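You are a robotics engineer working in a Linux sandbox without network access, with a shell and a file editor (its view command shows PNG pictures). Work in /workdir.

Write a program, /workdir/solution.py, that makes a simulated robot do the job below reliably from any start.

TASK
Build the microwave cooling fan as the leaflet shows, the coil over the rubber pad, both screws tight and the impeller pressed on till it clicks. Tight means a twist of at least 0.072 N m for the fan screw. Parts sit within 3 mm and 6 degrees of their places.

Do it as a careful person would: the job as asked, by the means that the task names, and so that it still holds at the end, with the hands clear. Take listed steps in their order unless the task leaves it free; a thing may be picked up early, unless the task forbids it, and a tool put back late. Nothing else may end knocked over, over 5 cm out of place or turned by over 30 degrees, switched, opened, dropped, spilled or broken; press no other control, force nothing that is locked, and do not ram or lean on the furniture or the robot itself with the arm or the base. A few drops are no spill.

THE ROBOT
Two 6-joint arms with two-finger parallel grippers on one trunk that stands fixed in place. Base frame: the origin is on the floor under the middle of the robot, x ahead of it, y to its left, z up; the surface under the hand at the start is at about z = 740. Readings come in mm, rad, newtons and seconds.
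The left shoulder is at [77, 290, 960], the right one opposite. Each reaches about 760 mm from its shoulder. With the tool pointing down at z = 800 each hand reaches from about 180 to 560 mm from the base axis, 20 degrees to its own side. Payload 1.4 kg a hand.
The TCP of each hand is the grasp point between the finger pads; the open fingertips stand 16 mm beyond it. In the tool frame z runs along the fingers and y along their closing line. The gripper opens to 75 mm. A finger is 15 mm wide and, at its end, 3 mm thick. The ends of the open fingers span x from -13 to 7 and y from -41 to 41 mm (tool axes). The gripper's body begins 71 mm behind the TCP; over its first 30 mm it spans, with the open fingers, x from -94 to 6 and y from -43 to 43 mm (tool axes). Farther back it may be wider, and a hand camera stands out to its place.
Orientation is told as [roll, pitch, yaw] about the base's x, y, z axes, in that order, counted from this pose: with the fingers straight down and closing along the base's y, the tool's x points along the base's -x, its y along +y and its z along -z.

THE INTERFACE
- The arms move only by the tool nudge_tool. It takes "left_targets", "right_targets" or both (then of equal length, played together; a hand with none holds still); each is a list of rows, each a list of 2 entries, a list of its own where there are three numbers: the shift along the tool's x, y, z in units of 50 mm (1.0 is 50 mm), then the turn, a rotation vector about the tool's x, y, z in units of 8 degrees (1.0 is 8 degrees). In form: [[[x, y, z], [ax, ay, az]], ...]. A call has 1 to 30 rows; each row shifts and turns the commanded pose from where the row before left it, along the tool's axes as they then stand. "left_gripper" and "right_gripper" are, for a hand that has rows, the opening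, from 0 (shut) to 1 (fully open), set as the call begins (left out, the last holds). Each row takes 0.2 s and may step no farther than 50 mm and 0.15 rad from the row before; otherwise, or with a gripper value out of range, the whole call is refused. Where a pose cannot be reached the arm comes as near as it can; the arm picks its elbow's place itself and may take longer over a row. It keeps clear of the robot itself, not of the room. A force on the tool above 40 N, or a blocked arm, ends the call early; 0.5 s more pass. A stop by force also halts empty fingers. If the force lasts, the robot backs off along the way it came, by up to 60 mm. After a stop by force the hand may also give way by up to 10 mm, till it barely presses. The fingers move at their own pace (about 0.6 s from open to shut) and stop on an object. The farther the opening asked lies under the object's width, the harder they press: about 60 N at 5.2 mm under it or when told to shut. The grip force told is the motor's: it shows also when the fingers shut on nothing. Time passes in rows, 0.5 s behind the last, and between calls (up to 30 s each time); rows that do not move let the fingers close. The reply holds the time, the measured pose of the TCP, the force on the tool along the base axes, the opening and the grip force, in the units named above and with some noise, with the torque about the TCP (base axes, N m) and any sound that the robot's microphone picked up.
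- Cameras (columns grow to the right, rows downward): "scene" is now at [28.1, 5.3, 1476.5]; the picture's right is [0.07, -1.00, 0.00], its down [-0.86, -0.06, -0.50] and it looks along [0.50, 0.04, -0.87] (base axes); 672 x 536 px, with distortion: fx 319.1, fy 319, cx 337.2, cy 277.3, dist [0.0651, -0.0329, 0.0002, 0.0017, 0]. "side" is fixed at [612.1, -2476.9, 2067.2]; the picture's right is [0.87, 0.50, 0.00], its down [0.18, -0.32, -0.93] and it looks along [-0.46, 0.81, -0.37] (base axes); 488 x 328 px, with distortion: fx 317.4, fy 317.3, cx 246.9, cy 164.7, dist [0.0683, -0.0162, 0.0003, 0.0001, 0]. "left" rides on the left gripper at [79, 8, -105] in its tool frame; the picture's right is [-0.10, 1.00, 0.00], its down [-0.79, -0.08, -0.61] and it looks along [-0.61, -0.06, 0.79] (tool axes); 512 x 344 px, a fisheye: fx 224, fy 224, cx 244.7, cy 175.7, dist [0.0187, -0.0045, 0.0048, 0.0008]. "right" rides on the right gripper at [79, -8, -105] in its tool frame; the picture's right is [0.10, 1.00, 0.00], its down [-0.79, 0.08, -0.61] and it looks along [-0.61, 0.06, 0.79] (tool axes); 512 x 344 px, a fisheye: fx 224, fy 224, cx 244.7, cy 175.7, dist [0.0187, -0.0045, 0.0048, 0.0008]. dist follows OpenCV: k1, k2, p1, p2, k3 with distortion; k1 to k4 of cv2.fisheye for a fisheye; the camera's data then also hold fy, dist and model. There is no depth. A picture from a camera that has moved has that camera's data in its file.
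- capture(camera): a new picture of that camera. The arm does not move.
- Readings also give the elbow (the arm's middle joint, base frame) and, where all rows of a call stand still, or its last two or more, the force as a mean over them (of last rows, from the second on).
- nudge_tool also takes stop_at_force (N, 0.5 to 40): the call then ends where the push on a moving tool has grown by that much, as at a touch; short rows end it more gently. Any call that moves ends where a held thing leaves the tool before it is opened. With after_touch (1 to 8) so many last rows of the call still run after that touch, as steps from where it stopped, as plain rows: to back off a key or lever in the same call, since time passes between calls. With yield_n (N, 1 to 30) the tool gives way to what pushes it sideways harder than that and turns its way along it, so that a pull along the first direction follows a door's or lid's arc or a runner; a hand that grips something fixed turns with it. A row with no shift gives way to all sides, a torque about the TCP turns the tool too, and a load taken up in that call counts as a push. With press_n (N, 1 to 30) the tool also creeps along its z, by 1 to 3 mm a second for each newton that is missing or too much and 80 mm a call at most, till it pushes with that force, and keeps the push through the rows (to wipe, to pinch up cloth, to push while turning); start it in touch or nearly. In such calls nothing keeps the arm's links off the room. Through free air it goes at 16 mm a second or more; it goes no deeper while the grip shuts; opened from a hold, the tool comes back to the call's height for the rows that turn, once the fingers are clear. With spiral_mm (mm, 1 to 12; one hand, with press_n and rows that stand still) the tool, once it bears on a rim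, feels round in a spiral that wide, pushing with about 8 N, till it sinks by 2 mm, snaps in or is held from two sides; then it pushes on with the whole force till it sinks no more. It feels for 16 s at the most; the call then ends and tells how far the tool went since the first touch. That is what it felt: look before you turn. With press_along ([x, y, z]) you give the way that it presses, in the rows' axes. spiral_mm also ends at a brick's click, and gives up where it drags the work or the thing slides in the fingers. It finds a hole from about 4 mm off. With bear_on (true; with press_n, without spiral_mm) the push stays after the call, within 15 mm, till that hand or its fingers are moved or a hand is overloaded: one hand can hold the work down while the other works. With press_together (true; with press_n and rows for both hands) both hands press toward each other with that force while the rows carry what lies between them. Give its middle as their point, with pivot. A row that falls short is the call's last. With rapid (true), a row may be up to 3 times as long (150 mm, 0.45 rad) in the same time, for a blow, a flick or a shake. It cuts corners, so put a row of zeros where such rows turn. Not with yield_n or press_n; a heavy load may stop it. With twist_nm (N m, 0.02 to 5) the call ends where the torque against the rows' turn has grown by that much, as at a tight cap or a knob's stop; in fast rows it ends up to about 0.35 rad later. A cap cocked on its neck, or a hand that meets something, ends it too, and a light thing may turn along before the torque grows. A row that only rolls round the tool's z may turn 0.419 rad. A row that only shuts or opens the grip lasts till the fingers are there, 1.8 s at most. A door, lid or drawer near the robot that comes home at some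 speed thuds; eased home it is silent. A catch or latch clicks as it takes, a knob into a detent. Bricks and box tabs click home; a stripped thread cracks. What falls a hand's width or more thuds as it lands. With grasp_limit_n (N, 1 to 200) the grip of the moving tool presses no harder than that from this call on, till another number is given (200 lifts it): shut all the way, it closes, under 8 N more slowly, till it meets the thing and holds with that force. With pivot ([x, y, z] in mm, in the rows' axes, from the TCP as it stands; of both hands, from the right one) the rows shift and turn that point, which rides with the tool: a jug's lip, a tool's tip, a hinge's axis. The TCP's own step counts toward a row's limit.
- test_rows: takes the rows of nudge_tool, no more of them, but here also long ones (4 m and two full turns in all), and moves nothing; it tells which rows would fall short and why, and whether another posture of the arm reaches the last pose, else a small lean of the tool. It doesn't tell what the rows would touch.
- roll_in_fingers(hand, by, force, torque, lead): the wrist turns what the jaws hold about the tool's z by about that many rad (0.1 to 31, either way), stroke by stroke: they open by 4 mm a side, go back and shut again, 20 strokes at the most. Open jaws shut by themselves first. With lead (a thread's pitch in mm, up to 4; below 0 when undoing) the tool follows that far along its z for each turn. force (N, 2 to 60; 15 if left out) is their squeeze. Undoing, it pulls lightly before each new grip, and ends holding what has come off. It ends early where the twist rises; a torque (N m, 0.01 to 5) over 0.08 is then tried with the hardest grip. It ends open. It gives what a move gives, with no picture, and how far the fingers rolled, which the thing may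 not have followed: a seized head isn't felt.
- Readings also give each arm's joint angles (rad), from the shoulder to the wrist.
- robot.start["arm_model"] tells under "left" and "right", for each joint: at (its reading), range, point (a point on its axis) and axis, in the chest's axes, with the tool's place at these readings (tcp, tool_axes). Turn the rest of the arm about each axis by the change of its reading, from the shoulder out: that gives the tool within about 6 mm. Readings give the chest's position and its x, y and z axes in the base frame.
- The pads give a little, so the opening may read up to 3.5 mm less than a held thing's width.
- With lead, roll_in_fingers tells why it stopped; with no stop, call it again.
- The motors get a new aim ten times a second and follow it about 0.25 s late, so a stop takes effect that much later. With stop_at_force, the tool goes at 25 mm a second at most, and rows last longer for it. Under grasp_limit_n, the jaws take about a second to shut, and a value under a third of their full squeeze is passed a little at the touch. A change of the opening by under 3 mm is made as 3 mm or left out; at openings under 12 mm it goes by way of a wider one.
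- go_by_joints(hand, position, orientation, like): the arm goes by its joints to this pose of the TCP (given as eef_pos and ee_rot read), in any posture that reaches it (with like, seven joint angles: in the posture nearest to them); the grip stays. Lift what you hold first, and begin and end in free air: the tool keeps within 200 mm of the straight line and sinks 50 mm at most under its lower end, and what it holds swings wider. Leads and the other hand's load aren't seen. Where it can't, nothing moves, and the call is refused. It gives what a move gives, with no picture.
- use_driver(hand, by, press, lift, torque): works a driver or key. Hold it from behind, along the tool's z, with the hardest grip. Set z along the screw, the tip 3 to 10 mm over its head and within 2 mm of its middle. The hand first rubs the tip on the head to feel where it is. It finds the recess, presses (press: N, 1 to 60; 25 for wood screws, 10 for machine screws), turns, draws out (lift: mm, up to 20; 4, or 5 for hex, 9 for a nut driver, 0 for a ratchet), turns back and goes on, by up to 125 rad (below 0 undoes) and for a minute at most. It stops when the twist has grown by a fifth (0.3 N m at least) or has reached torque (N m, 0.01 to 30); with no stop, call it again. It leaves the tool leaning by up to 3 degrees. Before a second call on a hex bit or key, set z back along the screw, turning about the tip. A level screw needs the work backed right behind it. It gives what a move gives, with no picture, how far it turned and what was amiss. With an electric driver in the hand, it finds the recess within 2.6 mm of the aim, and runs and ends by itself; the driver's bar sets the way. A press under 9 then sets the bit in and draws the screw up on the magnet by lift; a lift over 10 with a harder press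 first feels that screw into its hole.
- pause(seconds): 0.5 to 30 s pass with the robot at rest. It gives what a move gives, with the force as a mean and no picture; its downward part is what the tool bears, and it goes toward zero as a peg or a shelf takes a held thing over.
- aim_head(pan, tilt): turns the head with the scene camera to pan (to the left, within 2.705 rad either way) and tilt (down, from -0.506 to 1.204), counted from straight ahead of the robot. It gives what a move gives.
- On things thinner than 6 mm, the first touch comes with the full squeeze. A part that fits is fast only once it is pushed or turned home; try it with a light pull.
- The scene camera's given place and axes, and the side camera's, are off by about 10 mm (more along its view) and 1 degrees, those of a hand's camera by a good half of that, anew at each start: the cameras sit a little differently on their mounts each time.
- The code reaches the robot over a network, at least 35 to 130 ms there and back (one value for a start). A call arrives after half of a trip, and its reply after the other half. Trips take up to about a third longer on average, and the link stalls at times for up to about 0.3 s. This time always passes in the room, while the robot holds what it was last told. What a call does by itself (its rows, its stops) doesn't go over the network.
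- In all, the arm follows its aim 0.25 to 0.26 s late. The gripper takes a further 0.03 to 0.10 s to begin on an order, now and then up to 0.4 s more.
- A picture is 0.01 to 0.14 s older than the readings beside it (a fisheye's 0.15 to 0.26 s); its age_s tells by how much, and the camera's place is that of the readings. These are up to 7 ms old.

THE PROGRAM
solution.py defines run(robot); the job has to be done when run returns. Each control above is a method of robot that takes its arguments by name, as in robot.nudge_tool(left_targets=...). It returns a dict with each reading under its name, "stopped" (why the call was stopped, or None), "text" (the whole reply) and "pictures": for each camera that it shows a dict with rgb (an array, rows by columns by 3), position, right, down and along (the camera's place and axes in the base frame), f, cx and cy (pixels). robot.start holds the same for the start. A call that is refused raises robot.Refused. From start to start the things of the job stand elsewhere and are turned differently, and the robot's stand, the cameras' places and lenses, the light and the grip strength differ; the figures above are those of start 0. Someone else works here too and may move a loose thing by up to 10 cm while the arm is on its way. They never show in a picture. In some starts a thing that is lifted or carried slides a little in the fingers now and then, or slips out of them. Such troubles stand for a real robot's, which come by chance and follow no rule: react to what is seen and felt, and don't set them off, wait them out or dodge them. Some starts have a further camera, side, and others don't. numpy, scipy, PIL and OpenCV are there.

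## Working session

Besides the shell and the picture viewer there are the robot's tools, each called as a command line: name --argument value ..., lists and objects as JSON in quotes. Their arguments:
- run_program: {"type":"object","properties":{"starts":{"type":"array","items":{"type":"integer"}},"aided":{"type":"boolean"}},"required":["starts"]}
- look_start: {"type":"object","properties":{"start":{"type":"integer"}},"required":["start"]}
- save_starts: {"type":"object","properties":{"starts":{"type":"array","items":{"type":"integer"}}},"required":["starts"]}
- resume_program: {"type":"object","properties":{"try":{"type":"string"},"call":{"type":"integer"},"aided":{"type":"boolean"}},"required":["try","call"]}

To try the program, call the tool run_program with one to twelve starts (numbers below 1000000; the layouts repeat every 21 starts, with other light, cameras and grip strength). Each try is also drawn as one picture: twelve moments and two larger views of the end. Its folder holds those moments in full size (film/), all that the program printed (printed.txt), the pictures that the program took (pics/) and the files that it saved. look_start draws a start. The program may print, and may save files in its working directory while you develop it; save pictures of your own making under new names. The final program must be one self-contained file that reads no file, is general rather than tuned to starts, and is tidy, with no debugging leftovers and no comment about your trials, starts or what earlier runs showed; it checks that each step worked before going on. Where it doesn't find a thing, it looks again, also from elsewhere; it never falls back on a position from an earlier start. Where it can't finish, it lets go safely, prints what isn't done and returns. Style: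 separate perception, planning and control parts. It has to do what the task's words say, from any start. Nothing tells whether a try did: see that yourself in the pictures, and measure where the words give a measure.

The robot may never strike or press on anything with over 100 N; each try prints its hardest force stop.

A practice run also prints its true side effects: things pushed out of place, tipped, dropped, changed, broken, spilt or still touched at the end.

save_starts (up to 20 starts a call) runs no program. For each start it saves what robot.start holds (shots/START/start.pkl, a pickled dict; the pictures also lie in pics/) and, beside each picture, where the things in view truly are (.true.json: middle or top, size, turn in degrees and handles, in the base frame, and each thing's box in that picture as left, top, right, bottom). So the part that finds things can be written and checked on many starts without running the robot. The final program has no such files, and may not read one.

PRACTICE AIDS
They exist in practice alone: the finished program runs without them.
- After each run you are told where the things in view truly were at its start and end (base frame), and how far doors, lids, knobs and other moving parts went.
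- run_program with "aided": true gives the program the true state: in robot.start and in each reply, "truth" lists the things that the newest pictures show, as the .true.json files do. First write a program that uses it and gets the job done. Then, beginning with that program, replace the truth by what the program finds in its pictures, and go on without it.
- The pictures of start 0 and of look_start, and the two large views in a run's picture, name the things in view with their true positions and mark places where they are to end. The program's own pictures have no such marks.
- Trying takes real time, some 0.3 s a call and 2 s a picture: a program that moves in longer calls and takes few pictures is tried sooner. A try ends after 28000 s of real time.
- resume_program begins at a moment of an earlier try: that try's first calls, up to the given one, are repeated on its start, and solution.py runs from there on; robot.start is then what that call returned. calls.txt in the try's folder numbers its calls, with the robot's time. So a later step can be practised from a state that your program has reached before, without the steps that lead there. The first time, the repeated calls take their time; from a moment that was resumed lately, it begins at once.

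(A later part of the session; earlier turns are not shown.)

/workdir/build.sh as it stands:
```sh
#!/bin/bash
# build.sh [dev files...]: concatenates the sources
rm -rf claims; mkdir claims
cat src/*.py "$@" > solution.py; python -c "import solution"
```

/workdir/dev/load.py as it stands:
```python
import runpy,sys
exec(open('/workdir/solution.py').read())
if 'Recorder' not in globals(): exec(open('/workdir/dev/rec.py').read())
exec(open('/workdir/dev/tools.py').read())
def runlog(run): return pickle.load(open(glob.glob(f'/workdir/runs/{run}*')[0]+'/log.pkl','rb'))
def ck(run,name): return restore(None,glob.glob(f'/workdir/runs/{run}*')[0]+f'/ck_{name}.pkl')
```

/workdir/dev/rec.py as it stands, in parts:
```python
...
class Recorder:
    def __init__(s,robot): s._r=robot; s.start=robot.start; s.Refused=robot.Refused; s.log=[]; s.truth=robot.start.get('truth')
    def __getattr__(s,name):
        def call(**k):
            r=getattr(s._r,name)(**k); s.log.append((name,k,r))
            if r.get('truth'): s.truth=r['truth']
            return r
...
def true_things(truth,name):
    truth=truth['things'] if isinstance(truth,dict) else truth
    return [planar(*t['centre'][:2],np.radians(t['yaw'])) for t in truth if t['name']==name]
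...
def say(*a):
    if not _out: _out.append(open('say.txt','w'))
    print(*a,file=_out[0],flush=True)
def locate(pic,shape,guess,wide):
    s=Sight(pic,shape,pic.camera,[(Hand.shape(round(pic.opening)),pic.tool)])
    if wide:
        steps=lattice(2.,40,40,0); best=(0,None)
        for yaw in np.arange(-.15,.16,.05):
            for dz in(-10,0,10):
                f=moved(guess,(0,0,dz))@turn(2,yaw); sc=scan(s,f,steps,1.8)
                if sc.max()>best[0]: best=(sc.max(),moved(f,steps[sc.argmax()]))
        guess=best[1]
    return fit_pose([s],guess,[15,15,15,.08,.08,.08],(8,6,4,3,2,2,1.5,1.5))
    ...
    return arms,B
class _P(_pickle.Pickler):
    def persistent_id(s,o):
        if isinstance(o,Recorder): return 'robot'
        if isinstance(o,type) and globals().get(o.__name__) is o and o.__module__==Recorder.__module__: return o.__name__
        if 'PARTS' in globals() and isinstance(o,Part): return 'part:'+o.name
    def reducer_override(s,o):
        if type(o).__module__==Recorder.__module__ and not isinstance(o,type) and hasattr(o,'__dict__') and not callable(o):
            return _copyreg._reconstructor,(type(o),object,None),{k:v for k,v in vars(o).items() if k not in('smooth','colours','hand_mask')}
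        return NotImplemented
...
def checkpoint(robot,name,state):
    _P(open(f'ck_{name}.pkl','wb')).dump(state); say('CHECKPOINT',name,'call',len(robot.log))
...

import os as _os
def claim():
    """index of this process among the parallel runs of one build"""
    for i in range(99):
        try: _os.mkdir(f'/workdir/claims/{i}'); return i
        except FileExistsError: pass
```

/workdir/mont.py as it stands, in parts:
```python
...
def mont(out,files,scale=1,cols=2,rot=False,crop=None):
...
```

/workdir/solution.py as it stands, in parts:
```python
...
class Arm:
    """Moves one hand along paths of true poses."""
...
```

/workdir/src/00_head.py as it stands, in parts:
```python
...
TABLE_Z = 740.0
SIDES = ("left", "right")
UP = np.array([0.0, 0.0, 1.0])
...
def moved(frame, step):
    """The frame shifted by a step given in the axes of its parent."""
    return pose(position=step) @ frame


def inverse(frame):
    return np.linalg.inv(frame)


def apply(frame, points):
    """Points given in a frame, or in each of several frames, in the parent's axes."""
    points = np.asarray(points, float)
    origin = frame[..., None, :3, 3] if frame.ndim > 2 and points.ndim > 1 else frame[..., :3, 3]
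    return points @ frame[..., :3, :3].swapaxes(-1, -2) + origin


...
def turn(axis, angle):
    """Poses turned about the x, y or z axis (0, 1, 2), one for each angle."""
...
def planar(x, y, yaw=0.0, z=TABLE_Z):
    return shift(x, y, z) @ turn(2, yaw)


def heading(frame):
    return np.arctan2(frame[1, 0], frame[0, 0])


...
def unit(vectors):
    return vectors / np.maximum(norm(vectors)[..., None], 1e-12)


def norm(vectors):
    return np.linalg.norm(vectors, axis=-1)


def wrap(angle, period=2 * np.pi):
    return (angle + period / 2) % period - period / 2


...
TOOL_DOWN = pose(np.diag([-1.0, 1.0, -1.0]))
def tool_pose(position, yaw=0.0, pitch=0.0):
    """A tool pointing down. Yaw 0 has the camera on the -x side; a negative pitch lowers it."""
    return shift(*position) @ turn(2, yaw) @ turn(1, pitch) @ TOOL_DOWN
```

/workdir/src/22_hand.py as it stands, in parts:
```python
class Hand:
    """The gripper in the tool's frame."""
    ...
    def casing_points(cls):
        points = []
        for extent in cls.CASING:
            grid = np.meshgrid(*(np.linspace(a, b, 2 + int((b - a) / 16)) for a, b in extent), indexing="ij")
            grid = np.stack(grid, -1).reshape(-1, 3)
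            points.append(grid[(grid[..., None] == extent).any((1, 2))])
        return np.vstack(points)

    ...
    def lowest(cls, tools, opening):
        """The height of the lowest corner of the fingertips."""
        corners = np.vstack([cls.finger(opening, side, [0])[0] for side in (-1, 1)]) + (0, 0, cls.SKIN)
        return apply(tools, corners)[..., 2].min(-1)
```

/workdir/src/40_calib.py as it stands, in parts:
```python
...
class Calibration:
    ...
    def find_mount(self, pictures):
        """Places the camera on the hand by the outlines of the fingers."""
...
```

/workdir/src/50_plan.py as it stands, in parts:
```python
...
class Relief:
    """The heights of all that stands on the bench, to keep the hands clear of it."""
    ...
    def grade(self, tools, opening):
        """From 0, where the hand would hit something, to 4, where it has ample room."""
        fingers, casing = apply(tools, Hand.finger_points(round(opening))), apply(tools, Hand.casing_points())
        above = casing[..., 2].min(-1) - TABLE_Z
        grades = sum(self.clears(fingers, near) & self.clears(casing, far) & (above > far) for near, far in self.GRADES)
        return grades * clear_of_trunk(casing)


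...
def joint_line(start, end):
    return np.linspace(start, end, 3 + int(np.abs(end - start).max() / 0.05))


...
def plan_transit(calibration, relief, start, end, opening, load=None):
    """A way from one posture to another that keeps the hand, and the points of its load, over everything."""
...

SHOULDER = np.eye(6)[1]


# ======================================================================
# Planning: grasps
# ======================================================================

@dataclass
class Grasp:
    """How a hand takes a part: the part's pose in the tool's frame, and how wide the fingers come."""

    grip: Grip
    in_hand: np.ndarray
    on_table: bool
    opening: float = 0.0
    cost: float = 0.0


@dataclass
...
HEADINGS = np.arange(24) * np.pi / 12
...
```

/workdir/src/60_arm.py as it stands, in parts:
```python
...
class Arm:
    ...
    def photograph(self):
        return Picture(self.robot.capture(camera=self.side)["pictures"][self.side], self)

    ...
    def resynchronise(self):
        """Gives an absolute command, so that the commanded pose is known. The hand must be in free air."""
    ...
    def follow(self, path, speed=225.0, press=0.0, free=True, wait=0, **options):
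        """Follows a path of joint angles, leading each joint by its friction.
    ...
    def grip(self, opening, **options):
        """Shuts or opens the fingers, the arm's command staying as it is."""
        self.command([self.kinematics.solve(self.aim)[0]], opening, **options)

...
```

```bash
cd /workdir; python - <<'E'
import re
s=open('src/50_plan.py').read()
s=s.replace('''SHOULDER = np.eye(6)[1]

''','''SHOULDER = np.eye(6)[1]


def plan_view(arm, target, relief, distance, earlier=()):
    """A posture in which the camera looks at the target, as unlike the earlier postures as may be; or None."""
    tools = (turn(2, HEADINGS)[:, None] @ turn(1, np.arange(-1.0, 0.4, 0.15)) @ TOOL_DOWN).reshape(-1, 4, 4)
    sight = unit(np.array([-0.2, 0.0, 1.0]))
    tools[:, :3, 3] = target - apply(tools, arm.calibration.mount[:3, 3] + distance * sight)
    joints, margins = arm.calibration.joints(tools)
    costs = 2 + 2 * (tools[:, 2, :3] @ sight) + 0.1 * norm(joints - arm.joints) + 0.03 / np.maximum(margins, 0.01)
    if len(earlier):
        costs -= np.minimum(norm((joints[:, None] - earlier) * (2, 1, 1, 1, 1, 0.5)).min(1), 1.5)
    usable = (margins > 0.08) & (Hand.lowest(tools, Hand.FULL_OPENING) > TABLE_Z + 35)
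    if usable.any():
        usable[usable] = relief.grade(moved(tools[usable], -20 * UP), Hand.FULL_OPENING) == 4
    return joints[usable][costs[usable].argmin()] if usable.any() else None

''')
open('src/50_plan.py','w').write(s)
s=open('dev/rec.py').read()
i=s.index('def locate('); j=s.index('class _P(')
s=s[:i]+"PARTS={p.name:p for p in list(globals().values()) if isinstance(p,Part)}\n"+s[j:]
s=s.replace("if r.get('truth'): s.truth=r['truth']","if r.get('truth'): s.truth=r['truth']; s.note()")
s=s.replace("s.truth=robot.start.get('truth')\n","s.truth=robot.start.get('truth'); s.all=[]; s.note()\n    def note(s):\n        for t in s.truth or []:\n            s.all=[o for o in s.all if o['name']!=t['name'] or norm(np.array(o['centre'])-t['centre'])>6]+[t]\n")
s+='''
import os as _os
def claim():
    for i in range(99):
        try: _os.mkdir(f'/workdir/claims/{i}'); return i
        except FileExistsError: pass
'''
open('dev/rec.py','w').write(s)
E
cat > dev/s1.py <<'E'
def run(robot):
    robot=Recorder(robot); P=[]; arms={h:Arm(robot,h) for h in SIDES}
    try:
        def go(a,x,y,yaw,pitch,z=950):
            s=1 if a.side=='left' else -1; q,m=a.calibration.joints(tool_pose((x,s*y,z),s*yaw,pitch)); assert m>.03,(x,y,yaw,pitch,m); a.follow(joint_line(a.joints,q),opening=75)
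        def shot(a,tag): p=a.photograph(); p.tag=tag; P.append(p); return p
        for a in arms.values():
            a.resynchronise(); go(a,240,470,.5,0); p1=shot(a,'park'); a.grip(35); p2=a.photograph(); a.calibration.find_mount([p1,p2])
        for a in arms.values():
            for v in[(330,400,0,-.55),(330,270,-.5,-.35),(290,240,0,.1),(330,110,0,-.55),(300,40,-.9,0)]: go(a,*v); shot(a,'first')
            go(a,300,300,0,0); go(a,240,470,.5,0)
        B=true_things(robot.all,'fan base')[0]; clutter=np.full(Relief.SIZE,830,np.float32)
        L=[t for t in robot.all if 'leaflet' in t['name']]; say(L)
        X,Y=np.meshgrid(*[Relief.CORNER[k]+2*np.arange(Relief.SIZE[k]) for k in(0,1)],indexing='ij')
        if L:
            t=L[0]; loc=apply(inverse(planar(*t['centre'][:2],np.radians(t['yaw']))),np.stack([X,Y,0*X],-1)); clutter[(np.abs(loc[...,0])<t['size'][0]/2+35)&(np.abs(loc[...,1])<t['size'][1]/2+35)]=1060
        else: clutter[X>B[0,3]]=1060; clutter[(X>360)&(Y<-150)&(abs(wrap(heading(B),np.pi/2))>.4)]=1060
        R=Relief([],clutter)
        for a in arms.values():
            s=1 if a.side=='left' else -1; E=[]
            def view(target,d,earlier,tag):
                q=plan_view(a,np.array(target,float),R,d,earlier)
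                if q is None: say('no view',tag,target); return
                try: a.follow(plan_transit(a.calibration,R,a.joints,q,75))
                except Failed as e: say(e,target); a.resynchronise(); return
                shot(a,tag); return q
            for d in(290,330,270,310):
                q=view(B[:3,3]+[0,0,20],d,np.array(E),'base')
                if q is not None: E.append(q)
            for x,y in[(640,110),(560,330),(380,330)]: view((x,s*y,740),290,(),'far')
            a.follow(plan_transit(a.calibration,R,a.joints,a.calibration.joints(tool_pose((240,s*470,950),s*.5))[0],75))
    finally:
        checkpoint(robot,'survey',(arms,P,robot.all))
E
./build.sh dev/rec.py dev/s1.py && python - <<'E'
exec(open('/workdir/dev/load.py').read())
st=pickle.load(open('shots/1/start.pkl','rb'))
for h in SIDES:
    a=Arm(NS(start=st),h); s=1 if h=='left' else -1
    for x,y,yaw,pitch in [(240,470,.5,0),(330,400,0,-.55),(330,270,-.5,-.35),(290,240,0,.1),(330,110,0,-.55),(300,40,-.9,0),(300,300,0,0)]:
        T=tool_pose((x,s*y,950),s*yaw,pitch); print(a.calibration.joints(T),apply(T,Hand.casing_points())[:,0].min())
    t=time.time(); R=Relief([],np.full(Relief.SIZE,830,np.float32)); q=plan_view(a,np.array([500,0,760.]),R,290); print(q,time.time()-t); print(len(plan_transit(a.calibration,R,a.joints,q,75)),time.time()-t)
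import json
for k in range(21):
    for f in glob.glob(f'shots/{k}/pics/*.true.json'):
        for t in json.load(open(f))['things']:
            if 'leaf' in t['name']: print(k,f[-16:],t['centre'],t['size'],t['yaw'])
E
```

```text
(array([0.72, 0.07, 1.86, 1.2 , 1.57, 0.22]), np.float64(0.335409470860802)) 135.62438699045168
(array([ 0.43, -0.24,  2.19,  0.67,  1.79,  0.37]), np.float64(0.6514305928697844)) 168.8209122417768
(array([-0.09, -0.14,  2.06,  0.88,  1.71,  0.39]), np.float64(0.6079212740808217)) 188.3205415290622
(array([-0.2 ,  0.13,  1.82,  1.28,  1.59, -0.2 ]), np.float64(0.25194048325527296)) 197.49458263985588
(array([-0.71, -0.04,  2.01,  0.72,  1.22, -0.63]), np.float64(0.5884883473207926)) 168.8209122417768
(array([-0.83,  0.49,  1.32,  1.32,  1.57,  0.07]), np.float64(0.2122991322051131)) 212.31264903794025
(array([ 0.  ,  0.05,  1.89,  1.2 ,  1.57, -0.  ]), np.float64(0.3370308936861077)) 198.0
[-0.26  0.77  1.08  1.19  1.91 -1.85] 0.033217430114746094
35 0.03790616989135742
(array([-0.72,  0.07,  1.86,  1.2 ,  1.57, -0.22]), np.float64(0.335409470860802)) 135.62438699045168
(array([-0.43, -0.24,  2.19,  0.67,  1.35, -0.37]), np.float64(0.6514305928697844)) 168.8209122417768
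(array([ 0.09, -0.14,  2.06,  0.88,  1.43, -0.39]), np.float64(0.6079212740808217)) 188.3205415290622
(array([0.2 , 0.13, 1.82, 1.28, 1.55, 0.2 ]), np.float64(0.25194048325527296)) 197.49458263985588
(array([ 0.71, -0.04,  2.01,  0.72,  1.92,  0.63]), np.float64(0.5884883473207926)) 168.8209122417768
(array([ 0.83,  0.49,  1.32,  1.32,  1.57, -0.07]), np.float64(0.2122991322051131)) 212.31264903794025
(array([ 0.  ,  0.05,  1.89,  1.2 ,  1.57, -0.  ]), np.float64(0.3370308936861077)) 198.0
[ 0.94  0.85  0.93  1.31  1.92 -1.68] 0.022644758224487305
38 0.02770066261291504
4 0_side.true.json [621.0, -277.0, 873.0] [420.0, 193.0, 265.0] -140.0
4 _scene.true.json [621.0, -277.0, 873.0] [420.0, 193.0, 265.0] -140.0
4 _right.true.json [621.0, -277.0, 873.0] [420.0, 193.0, 265.0] -140.0
4 0_left.true.json [621.0, -277.0, 873.0] [420.0, 193.0, 265.0] -140.0
```

```bash
cd /workdir; sed -i 's/240,470/255,470/g; s/(240,s\*470/(255,s*470/' dev/s1.py; ./build.sh dev/rec.py dev/s1.py
```

```text
(no output)
```

run_program --starts '[0,1,2,3,4,5,6,7,8,9,10]' --aided true

```text
start 0: the program ran to its end; ended at 120 s after 61 calls; force stops 0; side effects: none; picture: runs/016_start0/film.png
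truly, at the start (base frame, mm): fan base middle [529.0, -91.0, 776.0], turned 88.0 degrees; rubber grommet middle [321.0, -45.0, 745.0], turned 178.0 degrees; brass spacer middle [433.0, -152.0, 745.0], turned -34.0 degrees; brass spacer middle [373.0, 146.0, 745.0], turned -84.0 degrees; rubber grommet middle [701.0, 143.0, 745.0], turned 179.0 degrees; brass spacer middle [384.0, -315.0, 745.0], turned 168.0 degrees; brass spacer middle [383.0, 16.0, 745.0], turned 168.0 degrees; flat bearing bridge middle [427.0, -80.0, 744.0], turned 115.0 degrees; fan rotor middle [355.0, -276.0, 781.0], turned -178.0 degrees; fan stator middle [508.0, 253.0, 754.0], turned 85.0 degrees; blue bearing bridge middle [346.0, -117.0, 746.0], turned 45.0 degrees; thrust collar middle [601.0, -213.0, 745.0], turned 164.0 degrees; fan impeller middle [564.0, -348.0, 753.0], turned -85.0 degrees; stator rest middle [496.0, 160.0, 745.0], turned -90.0 degrees; fan screw block middle [442.0, -350.0, 748.0], turned -90.0 degrees; rotor block middle [552.0, 40.0, 749.0], turned -90.0 degrees
truly, at the end (base frame, mm): fan base middle [529.0, -91.0, 776.0], turned 88.0 degrees; rubber grommet middle [321.0, -45.0, 745.0], turned 178.0 degrees; brass spacer middle [433.0, -152.0, 745.0], turned -34.0 degrees; brass spacer middle [373.0, 146.0, 745.0], turned -84.0 degrees; rubber grommet middle [701.0, 143.0, 745.0], turned 179.0 degrees; brass spacer middle [384.0, -315.0, 745.0], turned 168.0 degrees; brass spacer middle [383.0, 16.0, 745.0], turned 168.0 degrees; flat bearing bridge middle [427.0, -80.0, 744.0], turned 115.0 degrees; fan rotor middle [355.0, -276.0, 781.0], turned -178.0 degrees; fan stator middle [508.0, 253.0, 754.0], turned 85.0 degrees; blue bearing bridge middle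 [346.0, -117.0, 746.0], turned 45.0 degrees; thrust collar middle [601.0, -213.0, 745.0], turned 164.0 degrees; fan impeller middle [564.0, -348.0, 753.0], turned -85.0 degrees; fan screw middle [538.0, -202.0, 744.0], turned -9.0 degrees; fan screw middle [659.0, -58.0, 744.0], turned -129.0 degrees; fan screw block middle [442.0, -350.0, 748.0], turned -90.0 degrees

start 1: the program ran to its end; ended at 124 s after 57 calls; force stops 0; side effects: none; picture: runs/016_start1/film.png
truly, at the start (base frame, mm): fan base middle [462.0, -37.0, 776.0], turned -91.0 degrees; rubber grommet middle [271.0, -81.0, 745.0], turned -16.0 degrees; brass spacer middle [360.0, -179.0, 745.0], turned -62.0 degrees; brass spacer middle [370.0, 218.0, 745.0], turned 91.0 degrees; rubber grommet middle [249.0, -10.0, 745.0], turned -174.0 degrees; brass spacer middle [370.0, 108.0, 745.0], turned 52.0 degrees; brass spacer middle [272.0, 249.0, 745.0], turned 45.0 degrees; flat bearing bridge middle [350.0, 290.0, 744.0], turned -164.0 degrees; fan rotor middle [305.0, 163.0, 781.0], turned 53.0 degrees; fan stator middle [338.0, -3.0, 754.0], turned 166.0 degrees; blue bearing bridge middle [231.0, 125.0, 746.0], turned -88.0 degrees; thrust collar middle [333.0, -88.0, 745.0], turned -10.0 degrees; fan impeller middle [523.0, -188.0, 753.0], turned 81.0 degrees; fan screw middle [369.0, -134.0, 744.0], turned -176.0 degrees; fan screw middle [428.0, -185.0, 744.0], turned 96.0 degrees; stator rest middle [446.0, 260.0, 745.0], turned -90.0 degrees
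truly, at the end (base frame, mm): fan base middle [462.0, -37.0, 776.0], turned -91.0 degrees; rubber grommet middle [271.0, -81.0, 745.0], turned -16.0 degrees; brass spacer middle [360.0, -179.0, 745.0], turned -62.0 degrees; brass spacer middle [370.0, 218.0, 745.0], turned 91.0 degrees; rubber grommet middle [249.0, -10.0, 745.0], turned -174.0 degrees; brass spacer middle [370.0, 108.0, 745.0], turned 52.0 degrees; brass spacer middle [272.0, 249.0, 745.0], turned 45.0 degrees; flat bearing bridge middle [350.0, 290.0, 744.0], turned -164.0 degrees; fan rotor middle [305.0, 163.0, 781.0], turned 53.0 degrees; fan stator middle [338.0, -3.0, 754.0], turned 166.0 degrees; blue bearing bridge middle [231.0, 125.0, 746.0], turned -88.0 degrees; thrust collar middle [333.0, -88.0, 745.0], turned -10.0 degrees; fan impeller middle [523.0, -188.0, 753.0], turned 81.0 degrees; fan screw middle [369.0, -134.0, 744.0], turned -176.0 degrees; fan screw middle [428.0, -185.0, 744.0], turned 96.0 degrees; green screwdriver middle [493.0, -377.0, 755.0], turned 31.0 degrees

start 2: the program ran to its end; ended at 113 s after 60 calls; force stops 0; side effects: none; picture: runs/016_start2/film.png
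truly, at the start (base frame, mm): fan base middle [528.0, -120.0, 776.0], turned 75.0 degrees; rubber grommet middle [412.0, -14.0, 745.0], turned -179.0 degrees; brass spacer middle [381.0, -130.0, 745.0], turned 8.0 degrees; brass spacer middle [479.0, 84.0, 745.0], turned -156.0 degrees; rubber grommet middle [608.0, 36.0, 745.0], turned 70.0 degrees; brass spacer middle [424.0, -120.0, 745.0], turned 161.0 degrees; brass spacer middle [623.0, 304.0, 745.0], turned -89.0 degrees; flat bearing bridge middle [352.0, 19.0, 744.0], turned -178.0 degrees; fan rotor middle [466.0, 155.0, 781.0], turned 77.0 degrees; fan stator middle [381.0, 238.0, 754.0], turned -5.0 degrees; blue bearing bridge middle [641.0, -70.0, 746.0], turned -64.0 degrees; thrust collar middle [349.0, -39.0, 745.0], turned 50.0 degrees; fan impeller middle [597.0, -295.0, 753.0], turned -63.0 degrees; fan screw block middle [492.0, -300.0, 748.0], turned -90.0 degrees; stator rest middle [546.0, 210.0, 745.0], turned -90.0 degrees; rotor block middle [602.0, 90.0, 749.0], turned -90.0 degrees
truly, at the end (base frame, mm): fan base middle [528.0, -120.0, 776.0], turned 75.0 degrees; rubber grommet middle [412.0, -14.0, 745.0], turned -179.0 degrees; brass spacer middle [381.0, -130.0, 745.0], turned 8.0 degrees; brass spacer middle [479.0, 84.0, 745.0], turned -156.0 degrees; rubber grommet middle [608.0, 36.0, 745.0], turned 70.0 degrees; brass spacer middle [424.0, -120.0, 745.0], turned 161.0 degrees; brass spacer middle [623.0, 304.0, 745.0], turned -89.0 degrees; flat bearing bridge middle [352.0, 19.0, 744.0], turned -178.0 degrees; fan rotor middle [466.0, 155.0, 781.0], turned 77.0 degrees; fan stator middle [381.0, 238.0, 754.0], turned -5.0 degrees; blue bearing bridge middle [641.0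, -70.0, 746.0], turned -64.0 degrees; thrust collar middle [349.0, -39.0, 745.0], turned 50.0 degrees; fan impeller middle [597.0, -295.0, 753.0], turned -63.0 degrees; fan screw middle [407.0, -173.0, 744.0], turned 132.0 degrees; green screwdriver middle [491.0, -437.0, 755.0], turned -22.0 degrees; fan screw block middle [492.0, -300.0, 748.0], turned -90.0 degrees

start 3: the program ran to its end; ended at 122 s after 58 calls; force stops 0; side effects: none; picture: runs/016_start3/film.png
truly, at the start (base frame, mm): fan base middle [467.0, 5.0, 776.0], turned -104.0 degrees; rubber grommet middle [524.0, -150.0, 745.0], turned 86.0 degrees; brass spacer middle [573.0, 8.0, 745.0], turned -78.0 degrees; rubber grommet middle [421.0, 165.0, 745.0], turned 102.0 degrees; brass spacer middle [309.0, -1.0, 745.0], turned -4.0 degrees; brass spacer middle [490.0, -131.0, 745.0], turned -111.0 degrees; flat bearing bridge middle [386.0, 345.0, 744.0], turned -15.0 degrees; fan rotor middle [618.0, 49.0, 781.0], turned 17.0 degrees; fan stator middle [469.0, 292.0, 758.0], turned -36.0 degrees; blue bearing bridge middle [403.0, -116.0, 746.0], turned -20.0 degrees; fan impeller middle [539.0, -234.0, 753.0], turned -12.0 degrees; fan screw middle [326.0, -118.0, 744.0], turned 144.0 degrees; fan screw block middle [442.0, -250.0, 748.0], turned -90.0 degrees; green screwdriver middle [424.0, -402.0, 755.0], turned 25.0 degrees; stator rest middle [486.0, 249.0, 745.0], turned -89.0 degrees; rotor block middle [552.0, 140.0, 749.0], turned -90.0 degrees
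truly, at the end (base frame, mm): fan base middle [467.0, 5.0, 776.0], turned -104.0 degrees; rubber grommet middle [524.0, -150.0, 745.0], turned 86.0 degrees; brass spacer middle [573.0, 8.0, 745.0], turned -78.0 degrees; brass spacer middle [621.0, 145.0, 745.0], turned -161.0 degrees; rubber grommet middle [421.0, 165.0, 745.0], turned 102.0 degrees; brass spacer middle [490.0, -131.0, 745.0], turned -111.0 degrees; flat bearing bridge middle [386.0, 345.0, 744.0], turned -15.0 degrees; fan rotor middle [618.0, 49.0, 781.0], turned 17.0 degrees; fan stator middle [469.0, 292.0, 758.0], turned -36.0 degrees; blue bearing bridge middle [403.0, -116.0, 746.0], turned -20.0 degrees; thrust collar middle [619.0, -40.0, 745.0], turned -169.0 degrees; fan impeller middle [539.0, -234.0, 753.0], turned -12.0 degrees; fan screw middle [326.0, -118.0, 744.0], turned 144.0 degrees; fan screw middle [601.0, -95.0, 744.0], turned -45.0 degrees; green screwdriver middle [424.0, -402.0, 755.0], turned 25.0 degrees; fan screw block middle [442.0, -250.0, 748.0], turned -90.0 degrees

start 4: the program ran to its end; ended at 99 s after 51 calls; force stops 0; side effects: none; picture: runs/016_start4/film.png
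truly, at the start (base frame, mm): fan base middle [453.0, -78.0, 776.0], turned -136.0 degrees; rubber grommet middle [528.0, 200.0, 745.0], turned -42.0 degrees; brass spacer middle [293.0, -72.0, 745.0], turned 43.0 degrees; rubber grommet middle [518.0, 126.0, 745.0], turned -144.0 degrees; brass spacer middle [541.0, -1.0, 745.0], turned -63.0 degrees; flat bearing bridge middle [437.0, 172.0, 744.0], turned 40.0 degrees; fan rotor middle [373.0, 31.0, 781.0], turned 97.0 degrees; fan stator middle [608.0, 232.0, 754.0], turned -71.0 degrees; blue bearing bridge middle [267.0, -149.0, 746.0], turned -120.0 degrees; thrust collar middle [526.0, 59.0, 745.0], turned 84.0 degrees; fan impeller middle [391.0, -223.0, 753.0], turned -29.0 degrees; fan screw middle [318.0, 70.0, 744.0], turned -2.0 degrees; fan screw block middle [277.0, -206.0, 748.0], turned -135.0 degrees; green screwdriver middle [269.0, -360.0, 755.0], turned -19.0 degrees; leaflet middle [621.0, -277.0, 873.0], turned -140.0 degrees; rotor block middle [631.0, -8.0, 749.0], turned -135.0 degrees
truly, at the end (base frame, mm): fan base middle [453.0, -78.0, 776.0], turned -136.0 degrees; rubber grommet middle [528.0, 200.0, 745.0], turned -42.0 degrees; brass spacer middle [560.0, 27.0, 745.0], turned 66.0 degrees; brass spacer middle [293.0, -72.0, 745.0], turned 43.0 degrees; rubber grommet middle [518.0, 126.0, 745.0], turned -144.0 degrees; brass spacer middle [569.0, -81.0, 745.0], turned -110.0 degrees; brass spacer middle [541.0, -1.0, 745.0], turned -63.0 degrees; flat bearing bridge middle [437.0, 172.0, 744.0], turned 40.0 degrees; fan rotor middle [373.0, 31.0, 781.0], turned 97.0 degrees; fan stator middle [608.0, 232.0, 754.0], turned -71.0 degrees; blue bearing bridge middle [267.0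, -149.0, 746.0], turned -120.0 degrees; thrust collar middle [526.0, 59.0, 745.0], turned 84.0 degrees; fan impeller middle [391.0, -223.0, 753.0], turned -29.0 degrees; fan screw middle [482.0, 51.0, 744.0], turned -93.0 degrees; green screwdriver middle [269.0, -360.0, 755.0], turned -19.0 degrees; fan screw block middle [277.0, -206.0, 748.0], turned -135.0 degrees

start 5: the program ran to its end; ended at 61 s after 36 calls; force stops 0; side effects: none; picture: runs/016_start5/film.png
truly, at the start (base frame, mm): fan base middle [362.0, -56.0, 776.0], turned 51.0 degrees; rubber grommet middle [605.0, 45.0, 745.0], turned -8.0 degrees; brass spacer middle [549.0, -170.0, 745.0], turned -168.0 degrees; brass spacer middle [559.0, 126.0, 745.0], turned 35.0 degrees; rubber grommet middle [518.0, -79.0, 745.0], turned -172.0 degrees; brass spacer middle [581.0, -62.0, 745.0], turned 124.0 degrees; brass spacer middle [537.0, 193.0, 745.0], turned -80.0 degrees; flat bearing bridge middle [594.0, 218.0, 744.0], turned 95.0 degrees; fan rotor middle [513.0, 160.0, 781.0], turned 43.0 degrees; fan stator middle [496.0, 28.0, 754.0], turned 73.0 degrees; blue bearing bridge middle [254.0, -133.0, 746.0], turned 23.0 degrees; thrust collar middle [602.0, -135.0, 745.0], turned -158.0 degrees; fan impeller middle [379.0, -261.0, 753.0], turned -4.0 degrees; fan screw middle [308.0, 70.0, 744.0], turned 134.0 degrees; fan screw middle [209.0, -100.0, 743.0], turned -153.0 degrees; fan screw block middle [277.0, -206.0, 748.0], turned -135.0 degrees
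truly, at the end (base frame, mm): fan base middle [362.0, -56.0, 776.0], turned 51.0 degrees; rubber grommet middle [605.0, 45.0, 745.0], turned -8.0 degrees; brass spacer middle [549.0, -170.0, 745.0], turned -168.0 degrees; brass spacer middle [559.0, 126.0, 745.0], turned 35.0 degrees; rubber grommet middle [518.0, -79.0, 745.0], turned -172.0 degrees; brass spacer middle [581.0, -62.0, 745.0], turned 124.0 degrees; brass spacer middle [537.0, 193.0, 745.0], turned -80.0 degrees; flat bearing bridge middle [594.0, 218.0, 744.0], turned 95.0 degrees; fan rotor middle [513.0, 160.0, 781.0], turned 43.0 degrees; fan stator middle [496.0, 28.0, 754.0], turned 73.0 degrees; blue bearing bridge middle [254.0, -133.0, 746.0], turned 23.0 degrees; thrust collar middle [602.0, -135.0, 745.0], turned -158.0 degrees; fan impeller middle [379.0, -261.0, 753.0], turned -4.0 degrees; fan screw middle [308.0, 70.0, 744.0], turned 134.0 degrees; fan screw middle [209.0, -100.0, 743.0], turned -153.0 degrees; green screwdriver middle [268.0, -320.0, 755.0], turned -54.0 degrees

start 6: the program ran to its end; ended at 84 s after 48 calls; force stops 0; side effects: none; picture: runs/016_start6/film.png
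truly, at the start (base frame, mm): fan base middle [529.0, 38.0, 776.0], turned -24.0 degrees; rubber grommet middle [691.0, 188.0, 745.0], turned -86.0 degrees; brass spacer middle [386.0, 259.0, 745.0], turned 47.0 degrees; rubber grommet middle [479.0, -89.0, 745.0], turned -68.0 degrees; brass spacer middle [515.0, 193.0, 745.0], turned -155.0 degrees; brass spacer middle [410.0, 164.0, 745.0], turned 124.0 degrees; flat bearing bridge middle [437.0, 333.0, 744.0], turned 130.0 degrees; fan rotor middle [365.0, 148.0, 781.0], turned -178.0 degrees; fan stator middle [485.0, 429.0, 754.0], turned 54.0 degrees; blue bearing bridge middle [579.0, -94.0, 746.0], turned -169.0 degrees; thrust collar middle [697.0, 61.0, 745.0], turned 136.0 degrees; fan impeller middle [627.0, -215.0, 753.0], turned 14.0 degrees; fan screw middle [397.0, 39.0, 743.0], turned 145.0 degrees; green screwdriver middle [483.0, -351.0, 755.0], turned 5.0 degrees; stator rest middle [546.0, 310.0, 745.0], turned -90.0 degrees; rotor block middle [602.0, 190.0, 749.0], turned -90.0 degrees
truly, at the end (base frame, mm): fan base middle [529.0, 38.0, 776.0], turned -24.0 degrees; rubber grommet middle [691.0, 188.0, 745.0], turned -86.0 degrees; brass spacer middle [386.0, 259.0, 745.0], turned 47.0 degrees; brass spacer middle [697.0, 338.0, 745.0], turned 87.0 degrees; rubber grommet middle [479.0, -89.0, 745.0], turned -68.0 degrees; brass spacer middle [515.0, 193.0, 745.0], turned -155.0 degrees; brass spacer middle [410.0, 164.0, 745.0], turned 124.0 degrees; flat bearing bridge middle [437.0, 333.0, 744.0], turned 130.0 degrees; fan rotor middle [365.0, 148.0, 781.0], turned -178.0 degrees; fan stator middle [485.0, 429.0, 754.0], turned 54.0 degrees; blue bearing bridge middle [579.0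, -94.0, 746.0], turned -169.0 degrees; thrust collar middle [697.0, 61.0, 745.0], turned 136.0 degrees; fan impeller middle [627.0, -215.0, 753.0], turned 14.0 degrees; fan screw middle [408.0, -109.0, 743.0], turned -92.0 degrees; fan screw middle [397.0, 39.0, 743.0], turned 145.0 degrees; green screwdriver middle [483.0, -351.0, 755.0], turned 5.0 degrees

start 7: the program ran to its end; ended at 117 s after 60 calls; force stops 0; side effects: none; picture: runs/016_start7/film.png
truly, at the start (base frame, mm): fan base middle [488.0, -106.0, 776.0], turned 95.0 degrees; rubber grommet middle [518.0, -244.0, 745.0], turned -116.0 degrees; brass spacer middle [474.0, 84.0, 745.0], turned -84.0 degrees; rubber grommet middle [390.0, -90.0, 745.0], turned 137.0 degrees; brass spacer middle [308.0, 100.0, 745.0], turned 110.0 degrees; brass spacer middle [430.0, -273.0, 745.0], turned 56.0 degrees; flat bearing bridge middle [614.0, -100.0, 744.0], turned 164.0 degrees; fan rotor middle [389.0, -204.0, 781.0], turned 107.0 degrees; fan stator middle [323.0, 206.0, 754.0], turned 168.0 degrees; blue bearing bridge middle [380.0, -364.0, 746.0], turned 80.0 degrees; thrust collar middle [298.0, -20.0, 745.0], turned 127.0 degrees; fan impeller middle [569.0, -339.0, 753.0], turned -153.0 degrees; fan screw middle [470.0, -247.0, 744.0], turned 169.0 degrees; fan screw middle [321.0, -337.0, 743.0], turned -110.0 degrees; stator rest middle [496.0, 160.0, 745.0], turned -90.0 degrees; rotor block middle [552.0, 40.0, 749.0], turned -90.0 degrees
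truly, at the end (base frame, mm): fan base middle [488.0, -106.0, 776.0], turned 95.0 degrees; rubber grommet middle [518.0, -244.0, 745.0], turned -116.0 degrees; brass spacer middle [474.0, 84.0, 745.0], turned -84.0 degrees; brass spacer middle [614.0, 47.0, 745.0], turned 127.0 degrees; rubber grommet middle [390.0, -90.0, 745.0], turned 137.0 degrees; brass spacer middle [308.0, 100.0, 745.0], turned 110.0 degrees; brass spacer middle [430.0, -273.0, 745.0], turned 56.0 degrees; flat bearing bridge middle [614.0, -100.0, 744.0], turned 164.0 degrees; fan rotor middle [389.0, -204.0, 781.0], turned 107.0 degrees; fan stator middle [323.0, 206.0, 754.0], turned 168.0 degrees; blue bearing bridge middle [380.0, -364.0, 746.0], turned 80.0 degrees; thrust collar middle [298.0, -20.0, 745.0], turned 127.0 degrees; fan impeller middle [569.0, -339.0, 753.0], turned -153.0 degrees; fan screw middle [470.0, -247.0, 744.0], turned 169.0 degrees; fan screw middle [321.0, -337.0, 743.0], turned -110.0 degrees; green screwdriver middle [364.0, -497.0, 755.0], turned 19.0 degrees

start 8: the program ran to its end; ended at 108 s after 58 calls; force stops 0; side effects: none; picture: runs/016_start8/film.png
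truly, at the start (base frame, mm): fan base middle [494.0, 92.0, 776.0], turned 107.0 degrees; rubber grommet middle [548.0, 333.0, 745.0], turned 27.0 degrees; brass spacer middle [394.0, 91.0, 745.0], turned -130.0 degrees; rubber grommet middle [347.0, 336.0, 745.0], turned -120.0 degrees; flat bearing bridge middle [398.0, 422.0, 744.0], turned -120.0 degrees; fan rotor middle [341.0, 132.0, 781.0], turned 48.0 degrees; fan stator middle [447.0, 247.0, 754.0], turned -54.0 degrees; blue bearing bridge middle [650.0, -6.0, 746.0], turned 22.0 degrees; thrust collar middle [436.0, 318.0, 745.0], turned -153.0 degrees; fan impeller middle [614.0, -117.0, 753.0], turned 81.0 degrees; fan screw block middle [492.0, -100.0, 748.0], turned -90.0 degrees; green screwdriver middle [488.0, -248.0, 755.0], turned 9.0 degrees; stator rest middle [546.0, 410.0, 745.0], turned -90.0 degrees; rotor block middle [602.0, 290.0, 749.0], turned -90.0 degrees
truly, at the end (base frame, mm): fan base middle [494.0, 92.0, 776.0], turned 107.0 degrees; rubber grommet middle [548.0, 333.0, 745.0], turned 27.0 degrees; brass spacer middle [691.0, 178.0, 745.0], turned 96.0 degrees; brass spacer middle [394.0, 91.0, 745.0], turned -130.0 degrees; rubber grommet middle [347.0, 336.0, 745.0], turned -120.0 degrees; brass spacer middle [623.0, 182.0, 745.0], turned -69.0 degrees; brass spacer middle [658.0, 214.0, 745.0], turned -98.0 degrees; flat bearing bridge middle [398.0, 422.0, 744.0], turned -120.0 degrees; fan rotor middle [341.0, 132.0, 781.0], turned 48.0 degrees; fan stator middle [447.0, 247.0, 754.0], turned -54.0 degrees; blue bearing bridge middle [650.0, -6.0, 746.0], turned 22.0 degrees; thrust collar middle [436.0, 318.0, 745.0], turned -153.0 degrees; fan impeller middle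 [614.0, -117.0, 753.0], turned 81.0 degrees; fan screw middle [406.0, -43.0, 744.0], turned -75.0 degrees; fan screw middle [629.0, 110.0, 744.0], turned -100.0 degrees; stator rest middle [546.0, 410.0, 745.0], turned -90.0 degrees

start 9: the program ran to its end; ended at 117 s after 57 calls; force stops 0; side effects: none; picture: runs/016_start9/film.png
truly, at the start (base frame, mm): fan base middle [459.0, 21.0, 776.0], turned -86.0 degrees; rubber grommet middle [490.0, 129.0, 745.0], turned 171.0 degrees; brass spacer middle [314.0, 276.0, 745.0], turned -176.0 degrees; rubber grommet middle [337.0, 379.0, 745.0], turned -160.0 degrees; brass spacer middle [566.0, -7.0, 745.0], turned 118.0 degrees; brass spacer middle [352.0, -34.0, 745.0], turned -118.0 degrees; flat bearing bridge middle [305.0, 24.0, 744.0], turned -74.0 degrees; fan rotor middle [362.0, 181.0, 781.0], turned 172.0 degrees; fan stator middle [412.0, 355.0, 754.0], turned 129.0 degrees; blue bearing bridge middle [310.0, 151.0, 746.0], turned -107.0 degrees; thrust collar middle [370.0, -119.0, 745.0], turned -38.0 degrees; fan impeller middle [564.0, -158.0, 753.0], turned -88.0 degrees; fan screw block middle [442.0, -200.0, 748.0], turned -90.0 degrees; stator rest middle [496.0, 310.0, 745.0], turned -90.0 degrees; rotor block middle [552.0, 190.0, 749.0], turned -90.0 degrees; green screwdriver middle [553.0, -318.0, 755.0], turned 27.0 degrees
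truly, at the end (base frame, mm): fan base middle [459.0, 21.0, 776.0], turned -86.0 degrees; rubber grommet middle [490.0, 129.0, 745.0], turned 171.0 degrees; brass spacer middle [596.0, 412.0, 745.0], turned -54.0 degrees; brass spacer middle [314.0, 276.0, 745.0], turned -176.0 degrees; rubber grommet middle [337.0, 379.0, 745.0], turned -160.0 degrees; brass spacer middle [566.0, -7.0, 745.0], turned 118.0 degrees; brass spacer middle [352.0, -34.0, 745.0], turned -118.0 degrees; flat bearing bridge middle [305.0, 24.0, 744.0], turned -74.0 degrees; fan rotor middle [362.0, 181.0, 781.0], turned 172.0 degrees; fan stator middle [412.0, 355.0, 754.0], turned 129.0 degrees; blue bearing bridge middle [310.0, 151.0, 746.0], turned -107.0 degrees; thrust collar middle [370.0, -119.0, 745.0], turned -38.0 degrees; fan impeller middle [564.0, -158.0, 753.0], turned -88.0 degrees; fan screw middle [588.0, 49.0, 744.0], turned 114.0 degrees; stator rest middle [496.0, 310.0, 745.0], turned -90.0 degrees; green screwdriver middle [553.0, -318.0, 755.0], turned 27.0 degrees

start 10: the program ran to its end; ended at 122 s after 59 calls; force stops 0; side effects: none; picture: runs/016_start10/film.png
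truly, at the start (base frame, mm): fan base middle [484.0, -38.0, 776.0], turned -93.0 degrees; rubber grommet middle [744.0, 168.0, 745.0], turned -44.0 degrees; brass spacer middle [427.0, 363.0, 745.0], turned 55.0 degrees; rubber grommet middle [504.0, 117.0, 745.0], turned -5.0 degrees; brass spacer middle [424.0, 221.0, 745.0], turned -105.0 degrees; brass spacer middle [535.0, -179.0, 745.0], turned -83.0 degrees; flat bearing bridge middle [611.0, 61.0, 744.0], turned 77.0 degrees; fan rotor middle [345.0, 280.0, 781.0], turned 162.0 degrees; fan stator middle [585.0, 282.0, 758.0], turned 110.0 degrees; blue bearing bridge middle [378.0, -100.0, 746.0], turned 107.0 degrees; thrust collar middle [349.0, 103.0, 745.0], turned 149.0 degrees; fan impeller middle [389.0, -269.0, 753.0], turned -21.0 degrees; fan screw middle [330.0, -106.0, 743.0], turned -70.0 degrees; fan screw block middle [492.0, -250.0, 748.0], turned -90.0 degrees; stator rest middle [533.0, 255.0, 745.0], turned -94.0 degrees; rotor block middle [602.0, 140.0, 749.0], turned -90.0 degrees
truly, at the end (base frame, mm): fan base middle [484.0, -38.0, 776.0], turned -93.0 degrees; rubber grommet middle [744.0, 168.0, 745.0], turned -44.0 degrees; brass spacer middle [427.0, 363.0, 745.0], turned 55.0 degrees; brass spacer middle [670.0, 283.0, 745.0], turned 63.0 degrees; rubber grommet middle [504.0, 117.0, 745.0], turned -5.0 degrees; brass spacer middle [424.0, 221.0, 745.0], turned -105.0 degrees; brass spacer middle [535.0, -179.0, 745.0], turned -83.0 degrees; flat bearing bridge middle [611.0, 61.0, 744.0], turned 77.0 degrees; fan rotor middle [345.0, 280.0, 781.0], turned 162.0 degrees; fan stator middle [585.0, 282.0, 758.0], turned 110.0 degrees; blue bearing bridge middle [378.0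, -100.0, 746.0], turned 107.0 degrees; thrust collar middle [349.0, 103.0, 745.0], turned 149.0 degrees; fan impeller middle [389.0, -269.0, 753.0], turned -21.0 degrees; fan screw middle [555.0, 83.0, 744.0], turned -165.0 degrees; fan screw middle [330.0, -106.0, 743.0], turned -70.0 degrees; green screwdriver middle [480.0, -405.0, 755.0], turned -1.0 degrees
```

```bash
cd /workdir
python - <<'E'
exec(open('/workdir/dev/load.py').read())
arms,P,T=ck('016_start4','survey'); print(len(P),[p.tag for p in P])
mont('v/a.png',[p.rgb[...,::-1] for p in P[:20]],.9,4,True)
E
```

```text
19 ['park', 'park', 'first', 'first', 'first', 'first', 'first', 'first', 'first', 'first', 'first', 'first', 'base', 'base', 'base', 'base', 'far', 'far', 'far']
```

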